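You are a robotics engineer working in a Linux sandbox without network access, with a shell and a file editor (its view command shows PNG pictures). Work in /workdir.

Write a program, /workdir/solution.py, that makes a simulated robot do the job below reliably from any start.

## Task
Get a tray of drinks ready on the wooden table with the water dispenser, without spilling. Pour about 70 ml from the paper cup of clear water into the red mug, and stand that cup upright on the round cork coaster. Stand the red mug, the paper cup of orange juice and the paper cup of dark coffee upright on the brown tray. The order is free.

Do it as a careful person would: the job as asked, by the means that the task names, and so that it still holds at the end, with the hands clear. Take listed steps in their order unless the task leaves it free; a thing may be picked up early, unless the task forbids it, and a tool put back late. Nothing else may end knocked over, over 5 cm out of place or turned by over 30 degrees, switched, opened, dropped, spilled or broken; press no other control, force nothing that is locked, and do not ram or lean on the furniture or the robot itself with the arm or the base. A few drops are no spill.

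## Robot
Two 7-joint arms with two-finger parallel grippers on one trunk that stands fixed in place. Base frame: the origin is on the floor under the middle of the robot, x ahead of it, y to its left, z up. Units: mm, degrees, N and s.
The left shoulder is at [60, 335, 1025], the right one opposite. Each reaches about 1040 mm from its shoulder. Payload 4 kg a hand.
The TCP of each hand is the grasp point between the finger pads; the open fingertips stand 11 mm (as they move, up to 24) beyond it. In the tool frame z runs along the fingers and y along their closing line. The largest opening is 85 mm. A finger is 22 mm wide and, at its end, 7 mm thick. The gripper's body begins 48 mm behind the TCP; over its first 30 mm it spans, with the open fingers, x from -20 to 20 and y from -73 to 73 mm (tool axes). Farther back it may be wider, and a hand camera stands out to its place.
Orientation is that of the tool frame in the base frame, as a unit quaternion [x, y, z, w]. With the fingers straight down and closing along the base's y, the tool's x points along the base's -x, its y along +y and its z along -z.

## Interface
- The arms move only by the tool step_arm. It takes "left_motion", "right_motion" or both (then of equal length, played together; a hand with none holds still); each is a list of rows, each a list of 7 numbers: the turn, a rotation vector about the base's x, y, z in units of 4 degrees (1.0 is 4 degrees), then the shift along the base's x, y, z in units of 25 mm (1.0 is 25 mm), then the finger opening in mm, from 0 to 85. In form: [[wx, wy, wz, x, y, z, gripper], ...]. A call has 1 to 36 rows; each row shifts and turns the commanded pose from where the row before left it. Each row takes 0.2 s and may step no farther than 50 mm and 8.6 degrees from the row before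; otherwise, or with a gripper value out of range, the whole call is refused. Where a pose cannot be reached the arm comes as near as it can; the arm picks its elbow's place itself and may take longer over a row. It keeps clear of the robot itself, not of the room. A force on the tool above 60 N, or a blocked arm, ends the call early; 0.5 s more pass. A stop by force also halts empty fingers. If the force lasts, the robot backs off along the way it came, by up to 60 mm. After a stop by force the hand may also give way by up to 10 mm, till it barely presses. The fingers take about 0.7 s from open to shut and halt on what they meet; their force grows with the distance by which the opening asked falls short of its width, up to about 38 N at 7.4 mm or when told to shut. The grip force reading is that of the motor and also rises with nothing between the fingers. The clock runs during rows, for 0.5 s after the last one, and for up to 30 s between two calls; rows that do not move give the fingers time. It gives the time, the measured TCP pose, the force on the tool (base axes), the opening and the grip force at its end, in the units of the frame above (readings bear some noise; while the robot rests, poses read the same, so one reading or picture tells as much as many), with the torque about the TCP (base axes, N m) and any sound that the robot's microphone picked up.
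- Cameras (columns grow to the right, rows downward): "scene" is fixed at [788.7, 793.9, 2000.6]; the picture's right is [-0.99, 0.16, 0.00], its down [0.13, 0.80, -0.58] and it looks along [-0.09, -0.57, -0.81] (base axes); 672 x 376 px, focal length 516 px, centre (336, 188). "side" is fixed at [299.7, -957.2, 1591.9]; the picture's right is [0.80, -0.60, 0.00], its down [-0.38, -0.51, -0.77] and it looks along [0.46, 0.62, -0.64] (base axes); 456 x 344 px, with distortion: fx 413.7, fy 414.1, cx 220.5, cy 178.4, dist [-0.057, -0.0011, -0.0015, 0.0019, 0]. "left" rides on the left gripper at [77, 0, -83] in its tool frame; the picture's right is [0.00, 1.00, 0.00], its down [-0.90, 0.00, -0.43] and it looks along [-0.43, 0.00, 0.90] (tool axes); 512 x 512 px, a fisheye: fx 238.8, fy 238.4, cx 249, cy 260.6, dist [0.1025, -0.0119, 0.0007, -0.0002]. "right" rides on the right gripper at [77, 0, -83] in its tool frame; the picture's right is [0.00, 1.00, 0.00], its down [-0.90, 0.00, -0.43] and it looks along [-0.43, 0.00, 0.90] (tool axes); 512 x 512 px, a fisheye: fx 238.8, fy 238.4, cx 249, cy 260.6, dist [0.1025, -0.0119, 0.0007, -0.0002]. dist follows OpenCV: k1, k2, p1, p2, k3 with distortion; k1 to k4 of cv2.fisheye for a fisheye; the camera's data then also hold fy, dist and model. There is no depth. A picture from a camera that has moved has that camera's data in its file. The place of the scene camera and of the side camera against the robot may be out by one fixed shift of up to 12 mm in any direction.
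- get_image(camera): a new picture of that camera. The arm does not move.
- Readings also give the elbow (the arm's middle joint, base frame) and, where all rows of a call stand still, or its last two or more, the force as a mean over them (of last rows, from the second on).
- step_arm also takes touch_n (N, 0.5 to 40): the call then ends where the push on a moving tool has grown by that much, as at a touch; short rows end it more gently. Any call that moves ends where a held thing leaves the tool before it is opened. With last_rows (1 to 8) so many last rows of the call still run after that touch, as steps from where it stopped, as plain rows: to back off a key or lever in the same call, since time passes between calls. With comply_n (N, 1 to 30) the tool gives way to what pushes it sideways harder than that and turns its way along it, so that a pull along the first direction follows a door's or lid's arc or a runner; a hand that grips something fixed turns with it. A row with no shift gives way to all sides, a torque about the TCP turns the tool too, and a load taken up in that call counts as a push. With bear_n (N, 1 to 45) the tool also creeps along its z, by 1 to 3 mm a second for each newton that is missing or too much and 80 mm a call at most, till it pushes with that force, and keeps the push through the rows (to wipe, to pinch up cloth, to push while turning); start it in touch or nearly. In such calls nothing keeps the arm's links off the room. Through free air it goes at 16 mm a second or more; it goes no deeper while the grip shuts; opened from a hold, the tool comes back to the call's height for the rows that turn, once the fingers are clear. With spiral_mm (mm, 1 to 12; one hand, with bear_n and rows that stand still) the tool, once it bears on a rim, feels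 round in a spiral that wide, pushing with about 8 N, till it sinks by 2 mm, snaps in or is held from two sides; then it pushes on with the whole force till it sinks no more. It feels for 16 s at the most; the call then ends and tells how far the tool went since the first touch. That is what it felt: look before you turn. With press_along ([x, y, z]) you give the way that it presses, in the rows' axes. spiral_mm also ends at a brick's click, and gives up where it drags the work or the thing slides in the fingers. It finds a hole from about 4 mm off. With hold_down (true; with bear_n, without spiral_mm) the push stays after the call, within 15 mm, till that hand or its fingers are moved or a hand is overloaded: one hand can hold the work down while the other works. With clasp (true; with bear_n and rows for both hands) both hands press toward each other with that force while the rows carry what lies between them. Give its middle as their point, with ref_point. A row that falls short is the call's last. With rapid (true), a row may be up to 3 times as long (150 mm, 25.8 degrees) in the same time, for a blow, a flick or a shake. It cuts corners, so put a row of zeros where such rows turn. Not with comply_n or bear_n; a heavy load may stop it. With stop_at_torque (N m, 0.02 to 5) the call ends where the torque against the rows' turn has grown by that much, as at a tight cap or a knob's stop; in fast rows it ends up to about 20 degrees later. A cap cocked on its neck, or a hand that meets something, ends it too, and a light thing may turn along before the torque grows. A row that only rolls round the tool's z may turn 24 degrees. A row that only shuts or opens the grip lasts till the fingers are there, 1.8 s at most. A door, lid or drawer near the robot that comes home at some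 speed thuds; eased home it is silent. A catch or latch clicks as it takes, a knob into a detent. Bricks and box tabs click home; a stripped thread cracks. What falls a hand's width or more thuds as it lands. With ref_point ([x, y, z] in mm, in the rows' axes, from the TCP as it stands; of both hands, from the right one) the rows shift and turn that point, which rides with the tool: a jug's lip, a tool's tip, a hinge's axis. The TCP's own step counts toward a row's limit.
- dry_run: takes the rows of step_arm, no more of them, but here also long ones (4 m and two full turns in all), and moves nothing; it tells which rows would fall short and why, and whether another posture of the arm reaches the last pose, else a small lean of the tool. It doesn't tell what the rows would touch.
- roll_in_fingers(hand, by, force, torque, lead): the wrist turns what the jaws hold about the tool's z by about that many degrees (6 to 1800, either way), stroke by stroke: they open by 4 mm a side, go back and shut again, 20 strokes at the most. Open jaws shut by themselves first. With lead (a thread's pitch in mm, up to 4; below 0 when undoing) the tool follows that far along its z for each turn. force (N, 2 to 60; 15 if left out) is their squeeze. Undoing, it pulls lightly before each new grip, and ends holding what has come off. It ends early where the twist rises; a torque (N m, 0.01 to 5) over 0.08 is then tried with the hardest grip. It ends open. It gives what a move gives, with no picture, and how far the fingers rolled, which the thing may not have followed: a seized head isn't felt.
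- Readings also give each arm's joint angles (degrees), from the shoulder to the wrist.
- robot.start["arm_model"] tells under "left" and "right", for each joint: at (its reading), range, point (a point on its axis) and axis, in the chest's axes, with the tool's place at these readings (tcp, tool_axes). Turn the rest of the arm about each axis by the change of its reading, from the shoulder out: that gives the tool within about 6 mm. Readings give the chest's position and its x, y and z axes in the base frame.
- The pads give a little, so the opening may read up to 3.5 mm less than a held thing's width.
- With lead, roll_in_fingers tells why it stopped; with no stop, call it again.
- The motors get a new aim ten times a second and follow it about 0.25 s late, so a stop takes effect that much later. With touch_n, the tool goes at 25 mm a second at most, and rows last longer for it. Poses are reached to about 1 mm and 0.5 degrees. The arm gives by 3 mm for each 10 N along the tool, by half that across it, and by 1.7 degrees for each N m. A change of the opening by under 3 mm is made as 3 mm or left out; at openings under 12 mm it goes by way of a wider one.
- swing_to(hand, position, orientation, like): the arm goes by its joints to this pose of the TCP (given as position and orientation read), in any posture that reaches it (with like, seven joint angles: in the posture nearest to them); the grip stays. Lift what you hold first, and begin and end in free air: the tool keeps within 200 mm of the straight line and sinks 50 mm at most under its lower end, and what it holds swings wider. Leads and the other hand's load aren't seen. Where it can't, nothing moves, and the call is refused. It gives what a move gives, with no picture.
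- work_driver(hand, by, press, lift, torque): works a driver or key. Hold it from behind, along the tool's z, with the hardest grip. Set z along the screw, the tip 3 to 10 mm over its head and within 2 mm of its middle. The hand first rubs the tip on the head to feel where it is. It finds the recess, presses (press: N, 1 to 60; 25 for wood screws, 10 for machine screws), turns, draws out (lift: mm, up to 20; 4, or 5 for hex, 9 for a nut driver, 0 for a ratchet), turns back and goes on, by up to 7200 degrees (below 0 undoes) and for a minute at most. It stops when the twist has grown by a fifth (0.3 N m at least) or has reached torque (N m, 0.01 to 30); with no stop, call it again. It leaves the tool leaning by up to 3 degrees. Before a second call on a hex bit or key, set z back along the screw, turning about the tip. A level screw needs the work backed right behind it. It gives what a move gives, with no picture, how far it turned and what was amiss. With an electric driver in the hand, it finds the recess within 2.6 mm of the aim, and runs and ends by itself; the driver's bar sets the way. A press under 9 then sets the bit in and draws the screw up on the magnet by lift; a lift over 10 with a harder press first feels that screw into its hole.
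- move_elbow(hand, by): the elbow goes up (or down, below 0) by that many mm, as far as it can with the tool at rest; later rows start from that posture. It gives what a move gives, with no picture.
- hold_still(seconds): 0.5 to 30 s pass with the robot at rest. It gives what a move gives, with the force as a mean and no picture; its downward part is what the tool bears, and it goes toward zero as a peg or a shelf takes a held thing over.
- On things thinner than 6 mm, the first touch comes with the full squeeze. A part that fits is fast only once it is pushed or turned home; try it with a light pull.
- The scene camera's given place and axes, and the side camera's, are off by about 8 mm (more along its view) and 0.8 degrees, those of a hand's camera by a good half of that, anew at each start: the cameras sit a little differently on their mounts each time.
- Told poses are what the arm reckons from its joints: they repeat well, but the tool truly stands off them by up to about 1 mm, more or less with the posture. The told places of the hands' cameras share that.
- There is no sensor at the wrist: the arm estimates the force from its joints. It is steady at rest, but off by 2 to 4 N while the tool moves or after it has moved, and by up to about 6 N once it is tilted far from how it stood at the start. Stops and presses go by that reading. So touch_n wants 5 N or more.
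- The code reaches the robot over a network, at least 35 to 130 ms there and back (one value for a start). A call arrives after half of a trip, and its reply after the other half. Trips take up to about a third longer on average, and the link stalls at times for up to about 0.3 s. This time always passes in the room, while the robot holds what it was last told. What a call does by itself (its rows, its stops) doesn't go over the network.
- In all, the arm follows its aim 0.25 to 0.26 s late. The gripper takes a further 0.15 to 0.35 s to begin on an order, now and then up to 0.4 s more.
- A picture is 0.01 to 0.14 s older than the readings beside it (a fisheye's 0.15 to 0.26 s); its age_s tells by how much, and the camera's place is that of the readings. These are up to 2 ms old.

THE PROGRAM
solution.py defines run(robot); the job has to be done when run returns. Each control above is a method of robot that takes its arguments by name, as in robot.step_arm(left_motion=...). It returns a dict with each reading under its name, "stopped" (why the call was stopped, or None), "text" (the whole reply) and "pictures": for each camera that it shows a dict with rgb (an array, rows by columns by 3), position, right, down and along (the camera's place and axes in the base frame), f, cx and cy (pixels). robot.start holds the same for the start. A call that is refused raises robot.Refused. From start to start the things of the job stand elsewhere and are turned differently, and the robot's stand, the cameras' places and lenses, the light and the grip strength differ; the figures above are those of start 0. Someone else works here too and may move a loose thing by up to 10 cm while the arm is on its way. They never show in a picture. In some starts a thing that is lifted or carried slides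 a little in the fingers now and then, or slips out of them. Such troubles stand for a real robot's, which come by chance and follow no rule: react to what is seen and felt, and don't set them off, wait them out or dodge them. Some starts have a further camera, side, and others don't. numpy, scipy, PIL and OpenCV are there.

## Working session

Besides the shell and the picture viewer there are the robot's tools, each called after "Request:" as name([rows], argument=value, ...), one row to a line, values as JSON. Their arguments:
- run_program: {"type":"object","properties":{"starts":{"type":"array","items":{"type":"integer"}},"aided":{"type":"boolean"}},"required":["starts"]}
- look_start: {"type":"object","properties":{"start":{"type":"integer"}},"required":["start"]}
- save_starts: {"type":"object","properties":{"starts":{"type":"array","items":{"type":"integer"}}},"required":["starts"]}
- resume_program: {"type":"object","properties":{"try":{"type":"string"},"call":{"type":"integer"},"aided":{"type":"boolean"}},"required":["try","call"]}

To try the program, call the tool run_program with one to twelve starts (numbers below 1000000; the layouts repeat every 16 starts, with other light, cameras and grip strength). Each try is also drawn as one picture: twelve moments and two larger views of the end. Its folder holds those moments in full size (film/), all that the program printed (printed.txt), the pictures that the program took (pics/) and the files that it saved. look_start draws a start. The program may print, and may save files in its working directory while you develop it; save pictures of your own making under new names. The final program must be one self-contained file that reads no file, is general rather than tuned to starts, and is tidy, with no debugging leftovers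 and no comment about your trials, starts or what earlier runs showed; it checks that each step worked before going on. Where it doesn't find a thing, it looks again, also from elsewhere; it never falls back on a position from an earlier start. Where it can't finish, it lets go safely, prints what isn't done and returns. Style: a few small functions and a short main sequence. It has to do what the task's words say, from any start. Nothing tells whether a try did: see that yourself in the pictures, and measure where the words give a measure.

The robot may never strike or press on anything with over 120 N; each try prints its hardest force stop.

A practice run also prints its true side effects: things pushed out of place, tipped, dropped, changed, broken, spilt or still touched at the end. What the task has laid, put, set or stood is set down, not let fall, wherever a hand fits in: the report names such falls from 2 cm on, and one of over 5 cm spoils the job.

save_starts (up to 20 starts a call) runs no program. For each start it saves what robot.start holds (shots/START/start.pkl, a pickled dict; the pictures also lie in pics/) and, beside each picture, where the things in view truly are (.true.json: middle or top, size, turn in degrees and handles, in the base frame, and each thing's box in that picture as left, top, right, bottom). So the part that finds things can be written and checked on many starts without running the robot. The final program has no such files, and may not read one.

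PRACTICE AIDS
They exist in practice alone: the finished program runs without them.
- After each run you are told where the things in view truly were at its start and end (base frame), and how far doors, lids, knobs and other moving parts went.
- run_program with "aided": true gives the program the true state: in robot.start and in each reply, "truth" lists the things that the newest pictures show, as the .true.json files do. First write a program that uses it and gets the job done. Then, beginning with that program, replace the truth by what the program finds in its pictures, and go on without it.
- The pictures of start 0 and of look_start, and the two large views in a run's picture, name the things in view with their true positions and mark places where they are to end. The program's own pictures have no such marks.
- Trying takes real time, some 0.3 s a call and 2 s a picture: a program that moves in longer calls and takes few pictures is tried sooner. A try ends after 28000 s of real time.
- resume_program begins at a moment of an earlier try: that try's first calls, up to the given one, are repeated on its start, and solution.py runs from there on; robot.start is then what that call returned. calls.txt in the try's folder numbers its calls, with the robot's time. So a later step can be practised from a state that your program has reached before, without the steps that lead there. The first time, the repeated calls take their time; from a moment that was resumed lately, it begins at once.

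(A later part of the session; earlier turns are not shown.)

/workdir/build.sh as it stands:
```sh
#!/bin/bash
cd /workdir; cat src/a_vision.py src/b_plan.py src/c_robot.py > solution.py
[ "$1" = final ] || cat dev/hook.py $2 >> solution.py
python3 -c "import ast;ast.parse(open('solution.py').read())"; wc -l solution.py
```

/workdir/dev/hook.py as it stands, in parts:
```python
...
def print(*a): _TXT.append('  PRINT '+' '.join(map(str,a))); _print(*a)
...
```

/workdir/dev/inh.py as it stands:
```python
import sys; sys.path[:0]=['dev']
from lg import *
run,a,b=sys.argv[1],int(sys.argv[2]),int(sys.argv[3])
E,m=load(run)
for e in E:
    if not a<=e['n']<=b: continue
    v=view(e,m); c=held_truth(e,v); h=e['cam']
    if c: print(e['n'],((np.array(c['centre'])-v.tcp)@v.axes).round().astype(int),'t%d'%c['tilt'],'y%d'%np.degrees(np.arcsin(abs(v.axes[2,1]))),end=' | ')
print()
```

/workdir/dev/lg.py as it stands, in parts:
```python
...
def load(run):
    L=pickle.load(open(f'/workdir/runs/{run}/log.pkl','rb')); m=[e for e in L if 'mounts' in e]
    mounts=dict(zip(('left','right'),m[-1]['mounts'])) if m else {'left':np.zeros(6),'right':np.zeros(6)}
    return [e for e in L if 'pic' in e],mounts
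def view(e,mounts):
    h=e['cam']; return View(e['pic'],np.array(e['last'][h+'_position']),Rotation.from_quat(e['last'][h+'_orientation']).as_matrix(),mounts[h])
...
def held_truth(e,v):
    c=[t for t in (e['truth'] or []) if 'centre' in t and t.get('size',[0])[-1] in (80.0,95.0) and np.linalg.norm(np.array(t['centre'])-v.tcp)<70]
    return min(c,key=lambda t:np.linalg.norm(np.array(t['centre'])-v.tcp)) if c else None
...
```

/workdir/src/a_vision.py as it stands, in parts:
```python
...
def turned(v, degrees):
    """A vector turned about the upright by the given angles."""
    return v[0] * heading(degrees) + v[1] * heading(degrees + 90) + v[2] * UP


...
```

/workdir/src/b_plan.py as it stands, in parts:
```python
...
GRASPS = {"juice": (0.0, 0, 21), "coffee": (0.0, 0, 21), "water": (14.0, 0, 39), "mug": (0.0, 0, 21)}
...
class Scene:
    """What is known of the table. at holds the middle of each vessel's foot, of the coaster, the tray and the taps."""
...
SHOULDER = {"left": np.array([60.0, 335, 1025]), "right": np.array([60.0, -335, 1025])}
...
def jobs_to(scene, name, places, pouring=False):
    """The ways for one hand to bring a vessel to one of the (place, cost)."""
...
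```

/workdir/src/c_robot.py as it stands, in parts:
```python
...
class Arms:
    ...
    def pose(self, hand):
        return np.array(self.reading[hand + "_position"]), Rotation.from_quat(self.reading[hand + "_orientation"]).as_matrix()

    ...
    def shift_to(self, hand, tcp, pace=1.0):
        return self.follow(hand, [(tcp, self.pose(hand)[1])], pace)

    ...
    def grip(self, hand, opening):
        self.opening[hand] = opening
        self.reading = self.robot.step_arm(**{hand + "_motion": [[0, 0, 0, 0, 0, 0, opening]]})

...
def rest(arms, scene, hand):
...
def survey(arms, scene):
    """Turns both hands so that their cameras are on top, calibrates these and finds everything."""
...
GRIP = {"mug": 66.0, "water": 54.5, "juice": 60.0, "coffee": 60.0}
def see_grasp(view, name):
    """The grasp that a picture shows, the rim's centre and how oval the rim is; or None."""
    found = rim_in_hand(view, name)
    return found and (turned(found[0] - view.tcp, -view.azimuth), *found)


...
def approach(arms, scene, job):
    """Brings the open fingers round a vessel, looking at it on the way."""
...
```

```bash
cd /workdir && python3 dev/cl.py 018_start5 136 204; python3 dev/inh.py 018_start5 136 204; echo; python3 dev/cl.py 018_start2 208 246;  python3 dev/inh.py 018_start2 198 260;  python3 dev/inh.py 018_start1 122 260
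```

```text
JOB left water p40 az-20 [692.4 20.5 756. ] c11 | 137 t212.0 approach[697,580,998] g85.1/0.0 | 138 t216.4 approach[798,55,916] g85.1/0.1 | note water[864.9 32.1 750. ] handle 176 | 141 t219.6 approach[800,56,865] g85.1/0.0 | note water[864.8 31.8 750. ] handle 176 | 144 t223.7 approach[851,36,790] g85.1/0.1 | inhand water [13.7 0.1 39.6] 0.99 | 147 t226.2 grip[851,36,791] g64.4/0.0 | 148 t227.4 grip[851,36,791] g55.9/3.6 | h 55.2/2.1,55.2/2.4,55.2/2.0,55.2/1.9,55.2/1.7 | inhand water [14.1 -0.9 39.5] 0.91 | 155 t234.6 shift_to[851,37,800] g55.2/1.8 | h 55.2/2.3 | inhand water [15.7 -0.7 36.9] 0.93 | 158 t238.2 shift_to[852,36,916] g55.2/1.9 | h 55.2/2.0 | inhand water [16.2 -1.1 36.7] 0.93 | h 55.2/2.0 | inhand water [16.1 -1.1 36.8] 0.93 | depth 27.92 | h 55.2/2.1 | inhand water [16.1 -1.1 36.8] 0.92 | depth 27.88 | LEVEL 27.9 poured 0.0 | 166 t245.6 travel[692,168,991] g55.2/1.8 | h 55.2/1.6 | note mug[ 724.1 -115.4 750. ] other mug[1100.9 249.1 750. ] tray[ 720.8 -371.7 754. ] handle 176 | 170 t250.6 travel[680,-157,919] g55.2/2.1 | 171 t252.8 swing[673,-167,887] g55.2/1.8 | h 55.2/1.5 | 174 t259.9 swing[676,-164,892] g55.2/2.4 | h 55.2/2.4 | 176 t268.1 swing[680,-156,919] g55.2/2.4 | h 55.2/1.5 | TIP True [10. 45. 31.9 57.8] | h 55.2/1.6 | inhand water [15.8 -1.2 35.7] 0.94 | depth 50.94 | h 55.2/1.1 | inhand water [15.8 -1.2 35.6] 0.94 | depth 50.81 | LEVEL 50.9 poured 60.6 | 182 t275.4 swing[674,-166,887] g55.2/1.7 | h 55.2/1.9 | 185 t281.9 swing[677,-162,894] g55.2/2.0 | h 55.2/2.5 | 187 t290.3 swing[680,-157,919] g55.2/0.9 | h 55.2/2.0 | TIP True [10. 45. 38. 60.8] | h 55.2/1.1 | inhand water [18. -1.2 33.1] 0.96 | depth 52.13 | h 55.2/1.5 | inhand water [18.1 -1.2 33. ] 0.97 | depth 51.94 | LEVEL 52.0 poured 63.4 | 193 t297.4 swing[672,-166,890] g55.2/1.9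 | h 55.2/1.7 | 196 t303.4 swing[676,-161,896] g55.2/1.8 | h 55.2/1.8 | 198 t311.5 swing[679,-158,922] g55.2/1.9 | h 55.2/1.8 | TIP True [10. 45. 38. 58.] | h 55.2/1.7 | inhand water [22.2 -1.5 28.8] 1.01 | depth 58.82 | h 55.2/1.5 | inhand water [22.1 -1.5 28.6] 1.01 | depth 58.93 | LEVEL 58.9 poured 79.1
146 [ 8 -1 11] t0 y0 | 154 [ 9  0 12] t0 y0 | 157 [ 8 -1 12] t4 y0 | 160 [ 8  0 12] t4 y0 | 162 [ 8  0 12] t4 y0 | 164 [ 8  0 12] t4 y0 | 168 [ 7  0 12] t5 y0 | 173 [ 7  0 12] t35 y21 | 179 [ 6  0 12] t5 y0 | 181 [ 6  0 12] t5 y0 | 184 [ 7  0 12] t41 y25 | 190 [ 7  0 14] t8 y0 | 192 [ 7  0 14] t8 y0 | 195 [ 7  1 14] t46 y25 | 201 [ 7  0 14] t11 y0 | 203 [ 7  0 14] t11 y0 | 

208 t310.3 grip[585,-149,791] g64.4/0.0 | 209 t311.5 grip[585,-149,791] g55.3/2.8 | h 55.3/1.6,55.3/2.1,55.3/2.3,55.3/1.9,55.3/2.3 | inhand water [14.4 0.3 39.1] 0.92 | 216 t319.0 shift_to[585,-150,802] g54.7/1.5 | h 54.7/2.0 | inhand water [14.8 0.6 38.1] 0.92 | 219 t323.5 shift_to[585,-150,915] g54.7/1.4 | h 54.7/1.5 | inhand water [16.1 0.7 36.7] 0.93 | h 54.7/1.4 | inhand water [16.1 0.6 36.8] 0.93 | depth 24.87 | h 54.7/1.5 | inhand water [16.1 0.6 36.7] 0.93 | depth 24.89 | LEVEL 24.9 poured 0.0 | 227 t333.1 travel[513,-312,990] g54.7/1.2 | h 54.7/1.8 | note mug[ 445.7 -591.1 750. ] other mug[ 752.6 -148.7 750. ] tray[ 300.9 -930.1 754. ] handle 160 | 231 t341.7 travel[420,-646,920] g54.7/1.5 | 232 t344.0 swing[416,-657,888] g55.3/2.0 | h 55.3/1.8 | 235 t351.3 swing[418,-655,893] g55.3/1.5 | h 55.3/1.4 | 237 t359.4 swing[420,-646,918] g55.3/1.2 | h 55.3/1.8 | TIP True [30. 45. 28.4 54.9] | h 55.3/1.7 | inhand water [18.5 0.3 30.9] 0.97 | depth 54.03 | h 55.3/1.2 | inhand water [18.5 0.3 30.9] 0.97 | depth 55.01 | h 55.3/1.5 | inhand water [18.5 0.3 30.9] 0.97 | depth 53.85 | h 55.3/1.7 | inhand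 water [18.5 0.3 30.9] 0.97 | depth 54.13 | LEVEL 54.1 poured 77.2
207 [10  1 10] t0 y0 | 215 [10  1 10] t0 y0 | 218 [10  1 10] t2 y0 | 221 [ 9  1 11] t5 y0 | 223 [ 9  1 11] t5 y0 | 225 [ 9  1 11] t5 y0 | 229 [ 9  0 10] t12 y0 | 234 [ 8  0 11] t38 y19 | 240 [ 8  0 11] t12 y0 | 242 [ 8  0 11] t12 y0 | 244 [ 8  0 11] t12 y0 | 246 [ 8  0 11] t12 y0 | 250 [ 8  1 11] t13 y0 | 254 [ 8  0 11] t12 y0 | 257 [ 7 -1 10] t13 y0 | 260 [ 8  0 11] t13 y0 | 
131 [10  0 10] t0 y0 | 139 [10  0 11] t0 y0 | 142 [ 8  0 13] t6 y0 | 165 [10  0 11] t0 y0 | 189 [8 1 9] t0 y0 | 192 [ 4  0 12] t9 y0 | 216 [11  1 10] t0 y0 | 224 [10  0 10] t0 y0 | 227 [ 9  0 10] t4 y0 | 230 [ 9  0 10] t6 y0 | 232 [ 9  0 10] t6 y0 | 234 [ 9  0 10] t6 y0 | 238 [ 9 -1 10] t7 y0 | 243 [ 9  0 11] t42 y24 | 250 [10 -1 13] t9 y0 | 252 [10 -1 13] t9 y0 | 256 [10  0 13] t8 y0 | 260 [10 -1 13] t9 y0 | 
```

```bash
cd /workdir && cat > dev/slide.py <<'E'
"""per carried vessel: gap, force, true z-slide and lean over the carry"""
import sys; sys.path[:0]=['dev']
from lg import *
for run in sys.argv[1:]:
    E,m=load(run); segs=[]; cur=None
    for e in E:
        h=e['cam']; gap=e['last'][h+'_finger_gap']
        if gap>83: cur=None; continue
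        v=view(e,m); c=held_truth(e,v)
        if not c or abs(v.axes[2,1])>0.03: continue
        if cur is None: cur=[]; segs.append(cur)
        d=turned(np.array(c['centre'])-v.tcp,-v.azimuth)
        cur.append((e['n'],gap,e['last'][h+'_gripper_force'],d[2],c['tilt'],np.degrees(np.arcsin(-v.axes[2,2])),h))
    print(run)
    for s in segs:
        a=np.array([x[:6] for x in s])
        print('  %d %s p%.0f g%.1f f%.1f dz'%(a[0,0],s[0][6][0],a[0,5],np.median(a[:,1]),np.median(a[:,2])),' '.join('%.0f'%abs(z-a[0,3]) for z in a[1:12,3]),'| lean',' '.join('%d'%t for t in a[1:12,4]))
E
python3 dev/slide.py 017_start0 017_start3 017_start4 018_start8 018_start1 018_start2 018_start5 018_start7
```

```text
017_start0
  42 r p30 g60.8 f1.8 dz 0 0 0 0 0 0 | lean 0 0 0 0 0 0
  91 l p30 g55.2 f1.9 dz 0 0 0 0 0 1 1 0 0 0 0 | lean 0 0 0 0 1 1 1 0 0 1 0
  160 l p40 g60.5 f2.0 dz 1 0 0 0 0 | lean 0 0 0 0 0
  205 r p40 g60.8 f1.8 dz 0 0 0 0 0 0 | lean 0 0 0 0 0 0
  252 r p39 g79.2 f38.0 dz 0 1 1 1 0 0 | lean 0 0 0 0 1 0
017_start3
  42 r p40 g54.7 f2.0 dz 0 0 0 0 0 0 0 0 1 0 0 | lean 0 0 0 0 0 0 0 0 0 0 0
  112 l p20 g59.2 f2.6 dz 0 0 0 0 0 0 0 | lean 0 0 0 0 0 0 0
  165 l p30 g60.4 f1.9 dz 0 0 0 0 0 0 | lean 0 0 0 0 0 0
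  213 r p60 g78.4 f41.0 dz 0 0 0 0 0 1 | lean 0 0 0 0 0 0
017_start4
  41 l p40 g60.3 f1.6 dz 0 0 0 0 0 1 | lean 0 0 0 0 0 0
  100 l p40 g54.6 f2.1 dz 0 1 1 1 0 0 0 0 0 0 0 | lean 0 0 0 0 1 1 1 1 1 0 0
  179 l p30 g59.7 f1.2 dz 0 0 1 1 2 2 | lean 1 1 2 3 3 3
  228 r p50 g78.3 f36.0 dz 0 0 1 0 1 1 | lean 0 0 0 0 0 0
018_start8
  42 r p40 g60.8 f1.8 dz 0 0 0 0 1 0 | lean 0 0 2 2 2 2
  90 l p40 g55.0 f1.9 dz 0 0 0 0 0 1 1 0 0 0 0 | lean 0 0 0 0 1 0 0 0 0 0 0
  178 l p30 g60.5 f1.8 dz 0 0 0 0 0 0 | lean 0 0 0 0 0 0
  226 r p60 g78.7 f36.6 dz 0 0 1 0 0 0 | lean 0 0 0 1 1 0
018_start1
  41 l p40 g60.8 f2.1 dz 0 0 2 6 5 4 | lean 0 0 3 7 7 6
  91 r p40 g60.8 f1.9 dz 0 0 1 3 3 2 | lean 0 0 0 4 3 3
  139 l p50 g55.2 f1.2 dz 3 0 0 5 | lean 6 0 0 9
  224 l p50 g53.2 f1.1 dz 0 1 1 1 1 2 2 2 3 3 2 | lean 4 6 6 6 7 9 9 8 9 9 8
  293 r p50 g78.8 f40.7 dz 0 0 0 1 1 0 | lean 0 0 0 0 1 0
018_start2
  51 r p50 g60.4 f1.1 dz 0 1 2 2 3 4 0 | lean 1 3 7 6 6 6 3
  117 r p60 g60.4 f1.4 dz 0 0 0 0 0 0 1 | lean 0 0 1 1 1 1 1
  170 l p40 g55.3 f1.7 dz 0 1 0 0 0 | lean 2 2 3 2 2
  215 r p50 g55.3 f1.6 dz 0 1 1 1 1 2 2 2 2 2 2 | lean 2 5 5 5 12 12 12 12 12 13 12
  287 r p50 g77.5 f26.9 dz 1 1 0 0 1 1 1 | lean 0 0 0 1 0 1 0
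018_start5
  42 r p30 g60.7 f1.4 dz 1 1 2 2 2 3 | lean 4 5 5 7 7 7
  100 l p30 g60.5 f1.6 dz 0 0 0 2 2 3 1 | lean 0 0 0 2 2 2 1
  154 l p40 g55.2 f1.6 dz 1 1 1 1 1 2 2 3 3 3 3 | lean 4 4 4 4 5 5 5 8 8 11 11
  245 l p40 g53.1 f2.7 dz 0 0 0 0 0 0 | lean 0 0 0 0 0 0
  292 r p50 g77.3 f23.9 dz 1 0 0 0 0 1 | lean 0 0 0 0 0 0
018_start7
  42 r p40 g58.4 f3.0 dz 0 0 0 0 0 1 | lean 0 0 0 0 0 0
  90 l p40 g53.6 f1.2 dz 0 4 10 10 11 11 11 11 11 11 | lean 0 9 0 0 4 4 4 4 4 4
  449 l p30 g58.0 f2.3 dz 2 3 5 11 11 11 12 11 12 | lean 6 0 3 0 0 0 0 0 0
  556 r p40 g60.1 f0.9 dz 1 2 1 2 2 2 | lean 1 2 2 2 3 3
```

```bash
cd /workdir && python3 dev/cl.py 018_start7 | grep -A3 "coffee" | cut -c1-400; python3 dev/cl.py 018_start7 438 530 | sed 's/note [^|]*|//g'; python3 dev/inh.py 018_start7 438 530; echo;  python3 dev/cl.py 018_start1 131 232 | sed 's/note [^|]*|//g'
```

```text
392 JOB left coffee p30 az-30 [ 700. -200. 750.] c42 | 403 stop 1 (left) LEFT | 413 stop 1 (left) LEFT | 423 stop 1 (left) LEFT | 433 stop 1 (left) LEFT | 459 stop 1 (left) LEFT | 479 stop 1 (left) LEFT | 
519 JOB right coffee p40 az10 [ 844.1 -468.7 754. ] c0 | 530 stop 1 (right) LEFT | 540 stop 1 (right) LEFT | 
587 JOB left water p40 az-10 [686.1 201.9 756. ] c11 | 590 AGAIN the water is not where it was | 
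603 JOB left water p40 az-10 [685.9 204.6 756. ] c11 | 606 AGAIN the water is not where it was | 
623 JOB left water p40 az-10 [686. 204.7 756. ] c11 | 626 AGAIN the water is not where it was | 
h 60.3/1.0,60.3/1.1,60.3/1.4,60.3/1.2 | 442 t642.5 grip[969,185,805] g70.4/0.1 | 443 t644.0 grip[969,186,806] g59.6/1.1 | h 59.6/1.4,59.6/1.3,59.6/1.5,59.6/1.2,59.6/0.8 | inhand coffee [ 2.9 0.1 24.4] 0.91 | 450 t651.8 shift_to[970,186,818] g59.2/0.6 | h 59.2/1.4 | inhand coffee [ 4.5 0.1 17. ] 0.95 | 453 t654.8 shift_to[970,185,810] g59.6/1.8 | h 59.6/1.3,59.6/1.1,59.6/1.4,59.6/2.0 | 458 t660.5 grip[970,185,809] g70.4/0.1 | 459 t662.6 grip[970,185,808] g60.8/0.9 | STOP 1 (left hand) LEFT | h 60.8/1.0,60.8/1.0,60.8/1.1,60.8/1.7,60.8/1.2,60.8/0.4,60.8/0.5,60.8/0.6 | 468 t672.8 grip[970,185,808] g70.0/0.2 | 469 t674.0 grip[970,185,809] g60.1/1.4 | h 60.1/1.4,60.1/1.4,60.1/1.6,60.1/1.5,60.1/1.1 | inhand coffee [ 3.5 0.1 21.1] 0.92 | 476 t681.5 shift_to[970,185,818] g60.1/1.4 | h 60.1/0.8 | inhand coffee [ 4.6 0.5 16.5] 0.93 | 479 t683.8 shift_to[970,184,816] g60.1/1.0 | STOP 1 (left hand) LEFT | h 60.1/0.7,60.1/0.8,60.1/0.6,60.1/0.9 | 484 t689.5 grip[970,184,816] g70.0/0.1 | 485 t690.9 grip[970,185,817] g58.0/3.3 | h 58.0/3.5,58.0/3.0,58.0/3.9,58.0/3.6,58.0/3.2 | inhand coffee [-0.1 0.2 11. ] 0.87 | 492 t698.7 shift_to[970,185,818] g58.0/3.6 | h 58.0/2.3 | inhand coffee [ 0.1 0.1 11.1] 0.86 | 495 t702.5 shift_to[970,185,934] g58.0/2.5 | h 58.0/2.6 | inhand coffee [-0.2 0. 11.8] 0.86 | 499 t710.1 travel[700,-200,940] g58.0/2.3 | h 58.0/2.9 | inhand coffee [ 0.1 -0.2 10.9] 0.87 | 502 t713.9 lower[700,-200,832] g58.0/2.7 | h 58.0/2.3 | inhand coffee [-0.3 0.2 10.9] 0.86 | 505 t717.0 lower[700,-200,817] g58.0/3.1 | h 58.0/3.2 | inhand coffee [-0.7 0.4 11.6] 0.86 | 508 t719.8 grip[700,-200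,817] g85.3/0.0 | 509 t721.8 release[652,-172,872] g85.3/0.1 |  512 t725.9 release[652,-173,940] g85.3/0.1 |  516 t732.9 travel[728,458,1011] g85.3/0.1 | 517 t738.1 travel[251,860,1095] g85.3/0.1 | 518 t739.9 swing[251,860,1096] g85.3/0.1 | JOB right coffee p40 az10 [ 844.1 -468.7 754. ] c0 | 520 t746.7 approach[644,-209,934] g85.3/0.0 |  523 t750.1 approach[644,-208,866] g85.3/0.0 |  526 t754.2 approach[699,-200,808] g85.3/0.1 | inhand coffee [-0. 1. 19.2] 1.01 | 529 t757.1 grip[699,-200,809] g70.4/0.1 | 530 t759.2 grip[699,-200,808] g60.8/1.7 | STOP 1 (right hand) LEFT
449 [-12   0  10] t0 y0 | 452 [-16   0   8] t6 y0 | 475 [-15   1  12] t0 y0 | 478 [-18   0  11] t3 y0 | 491 [-24   1  11] t0 y0 | 494 [-24   0  12] t0 y0 | 497 [-24   0  12] t0 y0 | 501 [-25   0  11] t0 y0 | 504 [-24   0  12] t0 y0 | 507 [-25   0  11] t0 y0 | 528 [-15  -1  11] t0 y0 | 

inhand water [14.2 -0. 38.1] 1.00 | 132 t209.1 grip[743,98,792] g64.7/0.0 | 133 t210.3 grip[743,98,792] g55.6/2.6 | h 55.6/2.0,55.2/1.7,55.6/1.9,55.6/1.9,55.6/1.5 | inhand water [14.4 -0.1 38.3] 0.91 | 140 t217.9 shift_to[744,97,801] g54.9/2.1 | h 54.9/2.2 | inhand water [15.7 -0. 33.9] 0.91 | 143 t220.5 shift_to[743,97,793] g55.2/3.0 | h 55.2/3.1,55.2/2.7,55.2/2.9,55.2/2.5 | 148 t226.0 grip[744,98,792] g64.7/0.1 | 149 t227.4 grip[744,97,792] g55.6/2.6 | h 51.6/0.1,54.9/1.4,54.9/0.9,54.9/0.8,54.9/0.5,54.9/0.6,54.9/0.6,54.9/0.7 | 158 t237.2 grip[743,98,792] g64.7/0.0 | 159 t238.5 grip[743,98,792] g55.2/1.8 | h 55.2/1.2,55.2/1.2,55.2/0.9,55.2/1.0,55.2/0.8 | inhand water [14.4 -0.3 37.9] 0.91 | 166 t245.5 shift_to[743,98,800] g55.2/0.9 | STOP 4 (left hand) LEFT | 167 t246.7 shift_to[743,98,792] g55.2/1.7 | h 55.2/1.2,55.2/1.2,55.2/1.6,55.2/1.1 | 172 t252.0 grip[744,98,792] g65.3/0.0 | 173 t253.2 grip[744,98,792] g53.2/16.5 |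 h 56.0/0.8,64.4/0.0,54.9/0.4,54.9/0.6,54.9/1.0,54.9/0.9,54.9/1.2,54.9/0.7 | 182 t263.0 grip[743,98,792] g64.7/0.1 | 183 t264.1 grip[744,98,792] g55.2/1.2 | h 55.2/0.9,55.2/0.3,55.2/0.7,55.2/0.1,55.2/0.6 | inhand water [11.8 -0.3 38.4] 0.90 | 190 t271.4 shift_to[743,98,802] g55.2/0.9 | h 55.2/1.2 | inhand water [14.3 -0.5 30.7] 0.92 | 193 t274.0 shift_to[744,98,794] g55.6/3.5 | STOP 4 (left hand) LEFT | h 55.2/1.0,55.2/0.7,55.2/0.8,55.2/1.1 | PRINT Trying again: the water does not stay in the fingers | 198 t279.7 grip[744,98,794] g85.2/0.1 | 199 t282.1 shift_to[744,98,936] g85.2/0.1 | 201 t284.4 travel[663,126,989] g85.2/0.0 |  205 t292.9 travel[251,861,1095] g84.8/0.1 | 206 t294.1 swing[251,861,1095] g84.8/0.1 | JOB left water p50 az-20 [594.2 132.7 756. ] c15 | 208 t301.4 approach[692,117,916] g84.8/0.1 |  211 t304.7 approach[691,117,865] g84.8/0.0 |  214 t308.6 approach[737,99,790] g84.8/0.0 | inhand water [13.7 -0.5 38.8] 0.94 | 217 t311.5 grip[737,99,791] g64.7/0.1 | 218 t312.7 grip[736,99,791] g53.2/2.3 | h 53.2/1.4,53.2/1.6,53.2/1.3,53.2/0.9,53.2/1.4 | inhand water [13.6 -0. 39.2] 0.88 | 225 t320.1 shift_to[736,99,800] g52.8/1.3 | h 52.8/0.8 | inhand water [14.6 -0.1 37.8] 0.88 | 228 t323.7 shift_to[737,99,916] g53.2/1.2 | h 53.2/0.6 | inhand water [15.1 0. 37.2] 0.88 | h 53.2/1.3 | inhand water [15.1 0. 37.2] 0.89 | depth 33.23
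```

```bash
cd /workdir; cat dev/e_grip.py; cat dev/e_ts.py; cat dev/e_rec.py; for r in 009_start0 010_start2 011_start2 012_start0 012_start4 014_start5 015_start5 016_start5; do echo == $r; tail -c 700 runs/$r/printed.txt; done
```

```text
def _run(robot):
    R=robot._r; arms=Arms(robot); scene=survey(arms)
    jobs=sorted(jobs_to(scene,"water",[(scene.at["water"],0)]),key=lambda j:j.cost)
    job=[j for j in jobs if j.pitch==40][0]; H=job.hand
    poses=lambda: stance(scene,"water",scene.at["water"],job.azimuth,job.pitch)
    arms.go(H,route(scene,H,None,arms.pose(H),poses()[0]))
    for step in (1,2):
        note(scene,arms.view(H)); arms.go(H,[poses()[step]],0.3 if step==2 else 1)
    rim_in_hand(arms.view(H),"water")
    for g in (62,60,58,58,56,56,56,55,55,55,54,54,54,53,53,53,52,52,52,51,51,51,50,50,50):
        t0=arms.reading["t"]; arms.grip(H,g); r=arms.reading; s=[r]; d=r["t"]-t0
        for i in range(3): s.append(R.hold_still(seconds=0.5))
        crack=any("crack" in x["text"] for x in s)
        v=arms.view(H); h=rim_in_hand(v,"water")
        _TXT.append("EXP %d %.1f %s %s %s %s"%(g,d,' '.join('%.1f/%.1f'%(x[H+"_finger_gap"],x[H+"_gripper_force"]) for x in s),"LEFT" if r["stopped"] else '',"CRACK" if crack else '', h and round(h[1],2)))
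        arms.grip(H,85); arms.wait(1.5)
        if crack: break
    rim_in_hand(arms.view(H),"water")

def _run(robot):
    R=robot._r; arms=Arms(robot); H="left"; out=[]
    for g in (54,54,54):
        r=R.step_arm(left_motion=[[0,0,0,0.01,0,0,g]]) if 0 else None
        r=R.step_arm(left_motion=[[0,0,0,0,0,0.02,70]]); R.hold_still(seconds=1)
        r=R.step_arm(left_motion=[[0,0,0,0,0,-0.02,g]]); t0=r["t"]
        ps=[R.get_image(camera=H)["pictures"][H] for i in range(22)]
        r2=R.hold_still(seconds=0.5)
        print(r[H+"_finger_gap"],r[H+"_gripper_force"],r["stopped"],r2["t"]-t0,r2[H+"_finger_gap"],r2[H+"_gripper_force"])
        out.append(ps)
    _LOG.append(out)
    arms.grip(H,85)

def _run(robot):
    R=robot._r; arms=Arms(robot); H=min(SHOULDER,key=lambda h:arms.pose(h)[0][2]); ahead=heading(bearing(arms.pose(H)[1][:,1])+90); M=H+"_motion"
    S=[]
    def call(rows):
        t=S[-1]["t"] if S else 0; r=R.step_arm(**{M:rows}); r["d"]=r["t"]-t; S.append(r)
    def rows(gs): call([[0,0,0,0,0,0.02*(-1)**i,g] for i,g in enumerate(gs)])
    def one(g): call([[0,0,0,0,0,0,g]])
    def steady():
        s=[]
        while len(s)<14 and (len(s)<4 or np.ptp([a for a,b in s[-4:]])>0.7):
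            r=R.hold_still(seconds=0.5); s.append((r[H+"_finger_gap"],r[H+"_gripper_force"])); S.append(r)
        return '%.1f/%.1f'%(*np.mean(s[-4:],0),)
    rec={'85':(85,lambda:one(55)),'64':(64,lambda:one(55)),'steps':(64,lambda:(one(61),one(58),one(55))),'ramp':(64,lambda:rows([61,58,55,55])),'slow':(64,lambda:rows([61,61,58,58,55,55])),'slower':(64,lambda:rows([61,61,58,58,58,58,55,55]))}
    out={k:[] for k in rec}
    for i in range(6):
        for k,(g0,f) in rec.items():
            one(g0); one(g0); tcp=arms.pose(H)[0]
            if k=='85':
                arms.reading=S[-1]; v=arms.view(H); rim=rim_in_hand(v,"water")[0]; S.append(arms.reading)
                if i==0: ref=rim-v.tcp
                call([[0,0,0,*((rim-v.tcp-ref)*[1,1,0]/25),g0]])
            n=len(S); f(); t=steady()
            kick=any(r["stopped"] or r[H+"_gripper_force"]>6 or r[H+"_finger_gap"]<52.8 for r in S[n:]) or (k in('85','64','steps') and any(r.get("d",0)>1.95 for r in S[n:]))
            out[k].append(t+'K'*kick+'C'*any("crack" in r["text"] for r in S[n:]))
    for k in out: print(k,' '.join(out[k]))
    arms.grip(H,85)
== 009_start0
58 59.1 3.3 (array([ 0.7,  3.9, 15.1]), array([0.9, 1. ]))
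55 55.2 1.5 (array([ 1.3,  4.4, 17.6]), array([0.9, 1. ]))
52 52.4 2.7 (array([ 1.5,  4.5, 16.5]), array([0.8, 1. ]))
49 50.1 5.5 (array([ 1.5,  4.8, 16. ]), array([0.8, 1. ]))
46 48.4 6.9 (array([ 1.7,  4.7, 16. ]), array([0.8, 1. ]))
43 45.2 9.3 (array([ 2.6,  5.1, 14.6]), array([0.7, 1. ]))
(array([ 0.8,  5.1, 17. ]), array([0.9, 1. ]))
== 010_start2
['stopped', 'text', 'every row is in reach', 'pictures']
Traceback (most recent call last):
  File "solution.py", line 906, in run
    try: _run(_Proxy(robot))
         ~~~~^^^^^^^^^^^^^^^
  File "solution.py", line 925, in _run
    s=[(r["t"],r[H+"_finger_gap"],r[H+"_gripper_force"])]+series(12)
                                                          ~~~~~~^^^^
  File "solution.py", line 918, in series
    out.append((r["t"],r[H+"_finger_gap"],r[H+"_gripper_force"]))
                ~^^^^^
KeyError: 't'

== 011_start2
red one
60 2.30 61.2/0.7 61.2/1.0 61.2/0.8 60.8/1.6 61.2/0.7 61.2/1.7 61.2/1.2 60.8/1.6 stopped in row 1 (right hand): the held thing left the tool; the commanded pose is now the measured one
60 1.20 60.8/3.1 60.8/1.7 60.8/1.6 60.8/1.3 60.8/1.9 60.8/1.6 60.8/1.7 60.8/1.3 
59 2.10 60.0/0.7 60.0/1.6 60.0/1.2 60.0/1.3 60.0/1.3 60.0/1.6 60.0/1.4 60.0/0.8 stopped in row 1 (right hand): the held thing left the tool; the commanded pose is now the measured one
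59 1.50 60.0/2.0 59.7/1.9 59.7/2.1 59.7/1.8 59.7/1.8 59.7/2.1 59.7/1.2 59.7/1.7 
58 1.40 57.2/4.2 57.2/3.5 57.2/3.4 57.2/3.2 57.2/3.6 57.2/3.3 57.2/3.7 57.2/3.5 
58 1.20 59.3/2.9 58.7/2.5 58.7/2.1 58.7/2.0 58.7/1.8 58.7/2.3 58.7/2.1 58.7/2.2 
== 012_start0
== 012_start4
== 014_start5
55.9 4.2 stopped in row 1 (left hand): the held thing left the tool; the commanded pose is now the measured one 2.8999999999999915 54.7 1.4
52.4 16.3 None 2.8999999999999915 54.7 0.6
54.1 2.1 None 2.9000000000000057 54.1 1.6
== 015_start5
free [(67, 66.5), (68, 69.2), (69, 69.2), (70, 69.2), (71, 72.5), (69.6, 69.2), (69, 69.2), (67.5, 69.2), (66, 66.5), (66, 66.5)]
R1 53.6/3.0 55.2/1.0 55.7/0.6 55.7/0.4 54.5/1.2
R2 55.7/0.7* 55.5/0.8 55.5/1.0* 55.9/0.5 55.9/0.9
R3 54.5/0.5 54.7/1.1 55.7/0.5 55.2/0.9 55.2/0.8
R4 55.7/0.5 54.7/1.0 55.7/0.6 55.4/0.6 55.7/1.2
R5 55.7/0.3 55.9/0.8 55.7/0.5 55.7/0.5 55.9/0.5
R6 55.7/0.4 55.7/0.7 55.2/0.6 55.2/0.4 55.9/0.4
[ 2.8 -2.6 42.9]
== 016_start5
85 55.9/0.9K 54.7/1.3 55.9/0.9K 55.1/1.3 55.7/0.7K 54.7/1.2
64 54.7/1.5 55.4/1.6 55.2/1.0 55.7/1.1 55.7/0.7K 55.2/1.1
steps 55.7/0.8K 54.7/1.5 55.7/0.7K 54.7/1.0 55.7/0.6K 55.6/0.7K
ramp 55.2/1.2 55.7/0.8K 55.2/0.7K 54.5/1.2 55.2/0.8 54.7/0.9
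slow 55.7/0.8K 54.5/1.3K 55.7/0.8K 54.5/1.4 54.7/0.9 54.7/0.8
slower 55.7/0.6K 55.2/0.9K 54.7/0.9 54.7/1.6 54.7/1.0 54.7/1.0
```

```bash
cd /workdir && cat > dev/kk.py <<'E'
import sys,re,glob
import numpy as np
from collections import defaultdict
for f in sorted(sum((glob.glob('runs/%s*/log.txt'%p) for p in sys.argv[1:]),[])):
    L=open(f).read().split('\n'); t=0; pg=85; name=None; free=defaultdict(list); cl=[]
    for i,l in enumerate(L):
        m=re.search(r'JOB (\w+) (\w+)',l)
        if m: name=m[2]; cl.append('['+m[1][0]+name[0]+']'); pg=85; first=True
        m=re.match(r'(\d+) ([\d.]+) (step_arm|hold)',l)
        if not m: continue
        d=float(m[2])-t; t=float(m[2])
        if 'close_on' in l and name!='mug':
            g,F=map(float,re.search(r'gap ([\d.]+)/([\d.]+)',l).groups()); a=54.5 if name=='water' else 60
            if g>a+7: free['close' if pg>80 else 'open'].append(round(g-a-10,1)); pg=g; continue
            H=[tuple(map(float,x.split('hold')[1].split()[0].split('/'))) for x in L[i+1:i+7] if ' hold ' in x and '/' in x][:4]
            H=np.array(H); k=d>1.75 or np.ptp([g,*H[:,0]])>1.2
            cl.append('%s%+.1f/%.1f'%('K' if k else '',H[-1,0]-a,H[1:,1].mean())); pg=g
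    print(f[5:-8],' '.join(cl)); print('     free',{k:'%.2f±%.2f'%(np.mean(v),np.std(v)) for k,v in free.items()})
E
python3 dev/kk.py 017 018
```

```text
017_start0 [rj] +0.8/2.1 [lw] +0.7/2.6 [lc] +0.8/2.7 [rc] +1.2/2.2 [rm]
     free {'close': '0.20±0.30'}
017_start1 [lc] +0.8/2.4 [rj] K+0.8/2.2 +0.5/2.3 K+0.8/2.0 K+0.5/1.8 +0.8/2.1 [lw] +0.4/2.3 [lw] +0.4/1.8 [rm]
     free {'close': '0.05±0.26', 'open': '0.35±0.52'}
017_start3 [rw] +0.2/2.3 [lc] -0.8/2.9 [lj] +0.9/2.2 [rm]
     free {'close': '0.40±0.33'}
017_start4 [lj] +0.3/2.1 [lw] K+0.4/2.1 +0.4/2.4 [lc] K+0.3/0.6 -0.3/1.6 [rm]
     free {'close': '0.33±0.24', 'open': '0.40±0.10'}
018_start1 [lc] +0.8/2.1 [rj] +0.8/2.2 [lw] +1.1/1.8 K+0.4/1.0 +0.7/1.0 K+0.4/0.3 +0.7/0.4 [lw] -1.3/1.3 [rm]
     free {'close': '0.20±0.21', 'open': '0.35±0.26'}
018_start2 [rc] K+0.8/1.5 +0.4/1.8 [rj] K+0.8/3.0 +0.8/1.8 [lw] +0.8/2.3 [rw] +0.8/2.1 [rm]
     free {'close': '0.05±0.26', 'open': '0.40±0.50'}
018_start5 [rj] +1.2/2.0 [lc] K+0.7/1.5 +0.7/1.6 [lw] +0.7/2.1 [lw] -0.9/2.9 [rm]
     free {'close': '0.15±0.25', 'open': '-0.10±0.00'}
018_start6 [rj] +0.8/1.8 [lc] K+0.0/2.7 -1.1/3.2 [rc] +0.4/3.0 [lm] [lw] K+0.6/2.8 -0.9/2.6 [lm] [lm] [lm] [lw] +0.6/2.0 [lm] [lw] +0.6/1.9 [lm] [lw] +0.6/2.3 [lm] [lw] +0.6/2.2 [rm]
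     free {'close': '-0.07±0.29', 'open': '0.60±0.10'}
018_start7 [rj] -1.2/3.2 [lw] +0.2/2.4 K+0.7/0.7 +0.0/0.9 K+0.2/0.7 -0.9/1.5 [lw] [lw] [lw] [lw] [lw] [lw] [lw] [lw] [lw] [lw] [lc] K+0.3/1.1 K+0.1/1.0 K-0.8/1.5 K+0.3/1.0 -0.4/1.3 K+0.8/1.3 +0.1/1.5 -2.0/3.5 [rc] K+0.3/1.0 K+0.8/1.0 +0.1/1.1 [lw] [lw] [lw] [lw] [lw] [lw] [lw] [lw] [lw] [lw]
     free {'close': '0.28±0.22', 'open': '0.25±0.26'}
018_start8 [rj] +0.8/2.3 [lw] +0.7/2.1 [lc] +0.5/2.1 [rm]
     free {'close': '0.17±0.17'}
```

```bash
cd /workdir && cat > dev/e_rec2.py <<'E'

def _run(robot):
    R=robot._r; arms,scene=Arms(robot),Scene(); survey(arms,scene)
    for name in ("water","juice","coffee"):
        job=min(jobs_to(scene,name,[(scene.at[name],0)]),key=lambda j:j.cost); H=job.hand; M=H+"_motion"; g=GRIP[name]
        approach(arms,scene,job); S=[]
        def call(rows):
            t=S[-1]["t"] if S else 0; r=R.step_arm(**{M:rows}); r["d"]=r["t"]-t; S.append(r)
        def rows(gs): call([[0,0,0,0,0,0.02*(-1)**i,x] for i,x in enumerate(gs)])
        def one(x): call([[0,0,0,0,0,0,x]])
        def steady():
            s=[]
            while len(s)<10 and (len(s)<3 or np.ptp([a for a,b in s[-3:]])>0.7):
                r=R.hold_still(seconds=0.5); s.append((r[H+"_finger_gap"],r[H+"_gripper_force"])); S.append(r)
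            return '%+.1f/%.1f'%(s[-1][0]-g,np.mean(s[-3:],0)[1])
        rec={'a':[g-3.1,g,g,g],'b':[g-3.1,g-3.1,g,g],'c':[g-3.1]*3+[g]*3}
        out=[]
        for i in range(5):
            for k,gs in rec.items():
                one(g+10); n=len(S); rows(gs); t=steady()
                kick=any(r["stopped"] or r[H+"_gripper_force"]>6 or abs(r[H+"_finger_gap"]-g)>3.5 for r in S[n:])
                out.append(k+t+('K(%.1f/%.0f)'%(S[n][H+"_finger_gap"]-g,S[n][H+"_gripper_force"]))*kick+'C'*any("crack" in r["text"] for r in S[n:]))
            if any('C' in o for o in out): break
        print(name,' '.join(out))
        arms.grip(H,85); rest(arms,scene,H)
E
./build.sh dev dev/e_rec2.py
```

```text
1270 solution.py
```

Request:
run_program(starts=[7,5])

```text
start 7: the program ran to its end; ended at 296 s after 174 calls; force stops 0; side effects: cup broken; cup broken; cup broken; picture: runs/019_start7/film.png
truly, at the start (base frame, mm): paper cup middle [801.0, 165.0, 790.0], turned -91.0 degrees; mug middle [708.0, -35.0, 797.0], turned -79.0 degrees; coaster top [685.0, 205.0, 756.0], turned -100.0 degrees; tray top [844.0, -504.0, 754.0], turned 0.0 degrees; paper cup middle [681.0, 321.0, 790.0], turned 82.0 degrees; paper cup middle [969.0, 185.0, 790.0], turned 27.0 degrees
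truly, at the end (base frame, mm): paper cup middle [805.0, 164.0, 790.0], turned -92.0 degrees; mug middle [708.0, -35.0, 797.0], turned -79.0 degrees; coaster top [685.0, 205.0, 756.0], turned -100.0 degrees; tray top [844.0, -504.0, 754.0], turned 0.0 degrees; paper cup middle [683.0, 321.0, 790.0], turned 82.0 degrees; paper cup middle [967.0, 186.0, 790.0], turned 27.0 degrees
truly, parts that move: hot tap lever turns from 0 (shut) to 13 (open) degrees: -0 at the start, -0 to -0 on the way, -0 at the end; cold tap lever turns from 0 (shut) to 13 (open) degrees: -0 at the start, -0 to -0 on the way, -0 at the end; upper desk drawer slides from 0 (shut) to 270 (open) mm: 0 at the start, 0 to 0 on the way, 0 at the end
water a+0.7/0.9K(-0.5/0) b+0.2/0.1C c+0.2/0.4
juice a-2.0/4.2 b+0.8/0.4C c+0.3/0.4
coffee a+0.3/1.7 b+0.8/1.8 c+0.8/0.7K(1.2/1) a+0.8/1.9 b+0.8/1.1 c+0.8/1.0 a+0.8/0.6 b+0.3/1.1 c+0.3/1.0 a+0.3/0.7 b+0.8/1.1 c+0.8/1.0 a-2.5/3.4 b+0.8/0.6C c+0.8/0.9

start 5: the program ran to its end; ended at 412 s after 261 calls; force stops 0; side effects: cup broken; picture: runs/019_start5/film.png
truly, at the start (base frame, mm): paper cup middle [865.0, 33.0, 790.0], turned 14.0 degrees; mug middle [705.0, -113.0, 797.0], turned 175.0 degrees; coaster top [692.0, 21.0, 756.0], turned -41.0 degrees; tray top [720.0, -370.0, 754.0], turned -90.0 degrees; paper cup middle [789.0, 231.0, 790.0], turned -149.0 degrees; paper cup middle [938.0, 194.0, 790.0], turned -123.0 degrees
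truly, at the end (base frame, mm): paper cup middle [871.0, 30.0, 790.0], turned 15.0 degrees; mug middle [705.0, -113.0, 797.0], turned 175.0 degrees; coaster top [692.0, 21.0, 756.0], turned -41.0 degrees; tray top [720.0, -370.0, 754.0], turned -90.0 degrees; paper cup middle [796.0, 229.0, 790.0], turned -151.0 degrees; paper cup middle [946.0, 196.0, 790.0], turned -122.0 degrees
truly, parts that move: hot tap lever turns from 0 (shut) to 13 (open) degrees: -0 at the start, -0 to -0 on the way, -0 at the end; cold tap lever turns from 0 (shut) to 13 (open) degrees: -0 at the start, -0 to -0 on the way, -0 at the end; dispenser power switch turns from -12 (shut) to 12 (open) degrees: -12 at the start, -12 to -12 on the way, -12 at the end; dispenser heat switch turns from -12 (shut) to 12 (open) degrees: -12 at the start, -12 to -12 on the way, -12 at the end; upper desk drawer slides from 0 (shut) to 270 (open) mm: 0 at the start, 0 to 0 on the way, 0 at the end
water a-1.6/3.4 b+0.0/1.9K(2.3/0) c+0.2/1.7K(9.4/0) a+0.7/0.9 b+0.2/0.9 c+0.7/0.7C
juice a+1.2/2.8K(9.2/0) b+0.5/1.9K(-1.6/4) c+0.7/1.1 a+0.5/2.1K(2.1/6) b+0.7/1.2 c+1.2/2.2K(-3.6/13) a+0.7/1.4K(0.7/2) b-1.6/2.9 c+0.7/1.0 a+0.7/1.1 b+0.5/1.4 c+0.7/1.4 a+0.7/1.6K(2.8/10) b+0.7/1.7 c+0.5/1.7K(0.0/6)
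coffee a+0.7/2.0 b-1.1/3.8 c+0.7/1.2 a-1.1/3.9 b+0.7/1.1K(0.5/8) c+0.0/2.4 a-0.4/1.8 b-1.1/3.0 c+0.7/2.1K(-2.7/14) a+0.7/1.2 b+0.7/0.8 c+0.5/1.7K(0.7/3) a+0.7/1.2 b+0.7/1.9K(-3.6/13) c+1.2/1.7
```

```bash
cd /workdir; python3 dev/cl.py 019_start7 24 36 | sed 's/note [^|]*|//g' | cut -c1-600; sed -n 28,36p runs/019_start7/calls.txt | cut -c1-120
cat > dev/e_rec3.py <<'E'

def _run(robot):
    R=robot._r; arms=Arms(robot); H=min(SHOULDER,key=lambda h:arms.pose(h)[0][2]); M=H+"_motion"; g=56.5
    S=[]
    def call(rows):
        t=S[-1]["t"] if S else 0; r=R.step_arm(**{M:rows}); r["d"]=r["t"]-t; S.append(r)
    def rows(gs): call([[0,0,0,0,0,0.02*(-1)**i,x] for i,x in enumerate(gs)])
    def one(x): call([[0,0,0,0,0,0,x]])
    def steady():
        s=[]
        while len(s)<10 and (len(s)<2 or np.ptp([a for a,b in s[-2:]])>0.7):
            r=R.hold_still(seconds=0.5); s.append((r[H+"_finger_gap"],r[H+"_gripper_force"])); S.append(r)
        return '%+.1f/%.1f'%(s[-1][0]-g,np.mean(s[-2:],0)[1])
    w=g+1.4
    rec={'a':[g,g],'b':[g,w],'c':[g,g,w,w],'d':[g,g,g,w]}
    out={k:[] for k in rec}
    for i in range(10):
        for k,gs in rec.items():
            one(g+10); n=len(S); rows(gs); t=steady()
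            kick=any(r["stopped"] or r[H+"_gripper_force"]>5 or abs(r[H+"_finger_gap"]-g)>3 for r in S[n+1:]) or len(S)-n>3
            out[k].append('(%.1f/%.0f)'%(S[n][H+"_finger_gap"]-g,S[n][H+"_gripper_force"])+t+'K'*kick+'C'*any("crack" in r["text"] for r in S[n:]))
    for k in out: print(k,' '.join(out[k]))
    arms.grip(H,85)
E
./build.sh dev dev/e_rec3.py
```

```text
24 t66.9 approach[732,177,916] g85.3/0.0 |  27 t70.3 approach[733,177,864] g85.3/0.1 |  30 t74.6 approach[788,166,791] g85.3/0.0 | inhand water [14.4 0.4 38.7] 0.99 | PRINT water a+0.7/0.9K(-0.5/0) b+0.2/0.1C c+0.2/0.4 | 33 t99.5 grip[788,167,790] g84.8/0.1 | 34 t102.0 shift_to[788,167,936] g84.8/0.1 | 36 t109.3 travel[252,861,1095] g84.8/0.1
28 71.4 s hold_still
29 71.5 s get_image
30 74.6 s step_arm
31 75.7 s hold_still
32 75.8 s get_image
33 77.3 s step_arm
34 79.7 s step_arm
35 80.8 s hold_still
36 82.0 s hold_still
1268 solution.py
```

Request:
resume_program(try="019_start7", call=32, aided=true)

```text
start 7: the program ran to its end; ended at 298 s after 167 calls; force stops 0; side effects: none; picture: runs/020_start7/film.png
truly, at the start (base frame, mm): paper cup middle [801.0, 165.0, 790.0], turned -91.0 degrees; mug middle [708.0, -35.0, 797.0], turned -79.0 degrees; coaster top [685.0, 205.0, 756.0], turned -100.0 degrees; tray top [844.0, -504.0, 754.0], turned 0.0 degrees; paper cup middle [681.0, 321.0, 790.0], turned 82.0 degrees; paper cup middle [969.0, 185.0, 790.0], turned 27.0 degrees
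truly, at the end (base frame, mm): paper cup middle [813.0, 162.0, 790.0], turned -94.0 degrees; mug middle [708.0, -35.0, 797.0], turned -79.0 degrees; coaster top [685.0, 205.0, 756.0], turned -100.0 degrees; tray top [844.0, -504.0, 754.0], turned 0.0 degrees; paper cup middle [681.0, 321.0, 790.0], turned 82.0 degrees; paper cup middle [969.0, 185.0, 790.0], turned 27.0 degrees; coaster middle [685.0, 205.0, 753.0], turned -100.0 degrees; mug middle [1100.0, 282.0, 797.0], turned -90.0 degrees; hot tap lever middle [893.0, -135.0, 913.0], turned to -0.0 degrees (shut 0.0, open 13.0); drip grille middle [897.0, -182.0, 776.0], turned -90.0 degrees; drip tray middle [896.0, -182.0, 767.0], turned -90.0 degrees; folding chair middle [492.0, -9.0, 356.0], turned -90.0 degrees; cold tap lever middle [893.0, -229.0, 913.0], turned to -0.0 degrees (shut 0.0, open 13.0); water dispenser middle [1006.0, -182.0, 933.0], turned -90.0 degrees
truly, parts that move: hot tap lever turns from 0 (shut) to 13 (open) degrees: -0 at the start, -0 to -0 on the way, -0 at the end; cold tap lever turns from 0 (shut) to 13 (open) degrees: -0 at the start, -0 to -0 on the way, -0 at the end
a (0.3/1)+0.3/0.9 (-0.9/1)-0.5/1.1 (-0.1/1)+0.3/1.0 (-0.9/2)-0.9/1.4 (-0.5/1)-0.5/1.6 (-1.3/1)-1.3/1.0 (0.3/0)+0.3/0.5 (-0.9/1)-1.3/0.9 (0.3/1)+0.3/0.5 (0.8/1)+0.8/0.2
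b (2.7/1)+1.9/0.5K (2.3/1)+2.3/0.8 (0.3/1)+0.3/0.9 (2.3/0)+2.3/0.1 (2.3/0)+2.3/0.1 (-0.1/0)-0.1/1.0 (1.9/0)+1.9/0.1 (-0.1/0)-0.1/0.6 (0.8/1)+0.8/0.6 (-0.1/1)-0.1/0.7
c (0.3/1)+0.3/1.1 (2.3/1)+2.3/0.6 (1.9/0)+2.3/0.2 (2.3/0)+2.3/0.4 (1.9/0)+1.9/0.3 (0.3/1)+0.3/0.8 (0.3/1)+0.3/0.5 (-0.1/0)+0.3/0.1 (0.8/1)+0.8/0.2 (0.3/1)+0.3/0.3
d (2.7/0)+1.5/1.7K (2.7/0)+1.9/0.3K (2.3/1)+2.3/0.5 (2.3/0)+2.3/0.4 (0.3/1)+0.3/0.7 (1.9/0)+2.3/0.5 (0.3/1)+0.3/0.8 (0.3/0)+0.3/0.4 (0.8/0)+0.8/0.6 (0.3/0)+0.3/0.6
```

```bash
cd /workdir && cat > dev/e_rec4.py <<'E'

def _run(robot):
    R=robot._r; arms,scene=Arms(robot),Scene(); survey(arms,scene)
    for name in ("water","juice","coffee"):
        job=min(jobs_to(scene,name,[(scene.at[name],0)]),key=lambda j:j.cost); H=job.hand; M=H+"_motion"; D=GRIP[name]+6
        approach(arms,scene,job); S=[]
        def call(rows):
            t=S[-1]["t"] if S else 0; r=R.step_arm(**{M:rows}); r["d"]=r["t"]-t; S.append(r); arms.reading=r
        def one(x): call([[0,0,0,0,0,0,x]])
        def steady():
            s=[]
            while len(s)<10 and (len(s)<2 or np.ptp([a for a,b in s[-2:]])>0.7):
                r=R.hold_still(seconds=0.5); s.append((r[H+"_finger_gap"],r[H+"_gripper_force"])); S.append(r)
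            return '%+.1f/%.1f'%(s[-1][0]-g,np.mean(s[-2:],0)[1])
        for sq in (3.5,4.5,5.2,6):
            g=D-sq; out=[]
            for i in range(10):
                one(D+4)
                if i%5==0:
                    arms.opening[H]=D+4; v=arms.view(H); f=see_grasp(v,name); S.append(arms.reading)
                    if f: out.append('[%.2f]'%f[2]); arms.shift_to(H,v.tcp+turned((f[0]-GRASPS[name])*[1,1,0],v.azimuth),0.2); S.append(arms.reading)
                n=len(S); one(g); t=steady()
                kick=any(r["stopped"] or r[H+"_gripper_force"]>5 or abs(r[H+"_finger_gap"]-g)>3 for r in S[n:]) or len(S)-n>3 or S[n]["d"]>1.75
                out.append(t+'K'*kick+'C'*any("crack" in r["text"] for r in S[n:]))
            _TXT.append('EXP %s p%d %s %s'%(name,job.pitch,sq,' '.join(out)))
        arms.grip(H,85); rest(arms,scene,H)
E
./build.sh dev dev/e_rec4.py
```

```text
1271 solution.py
```

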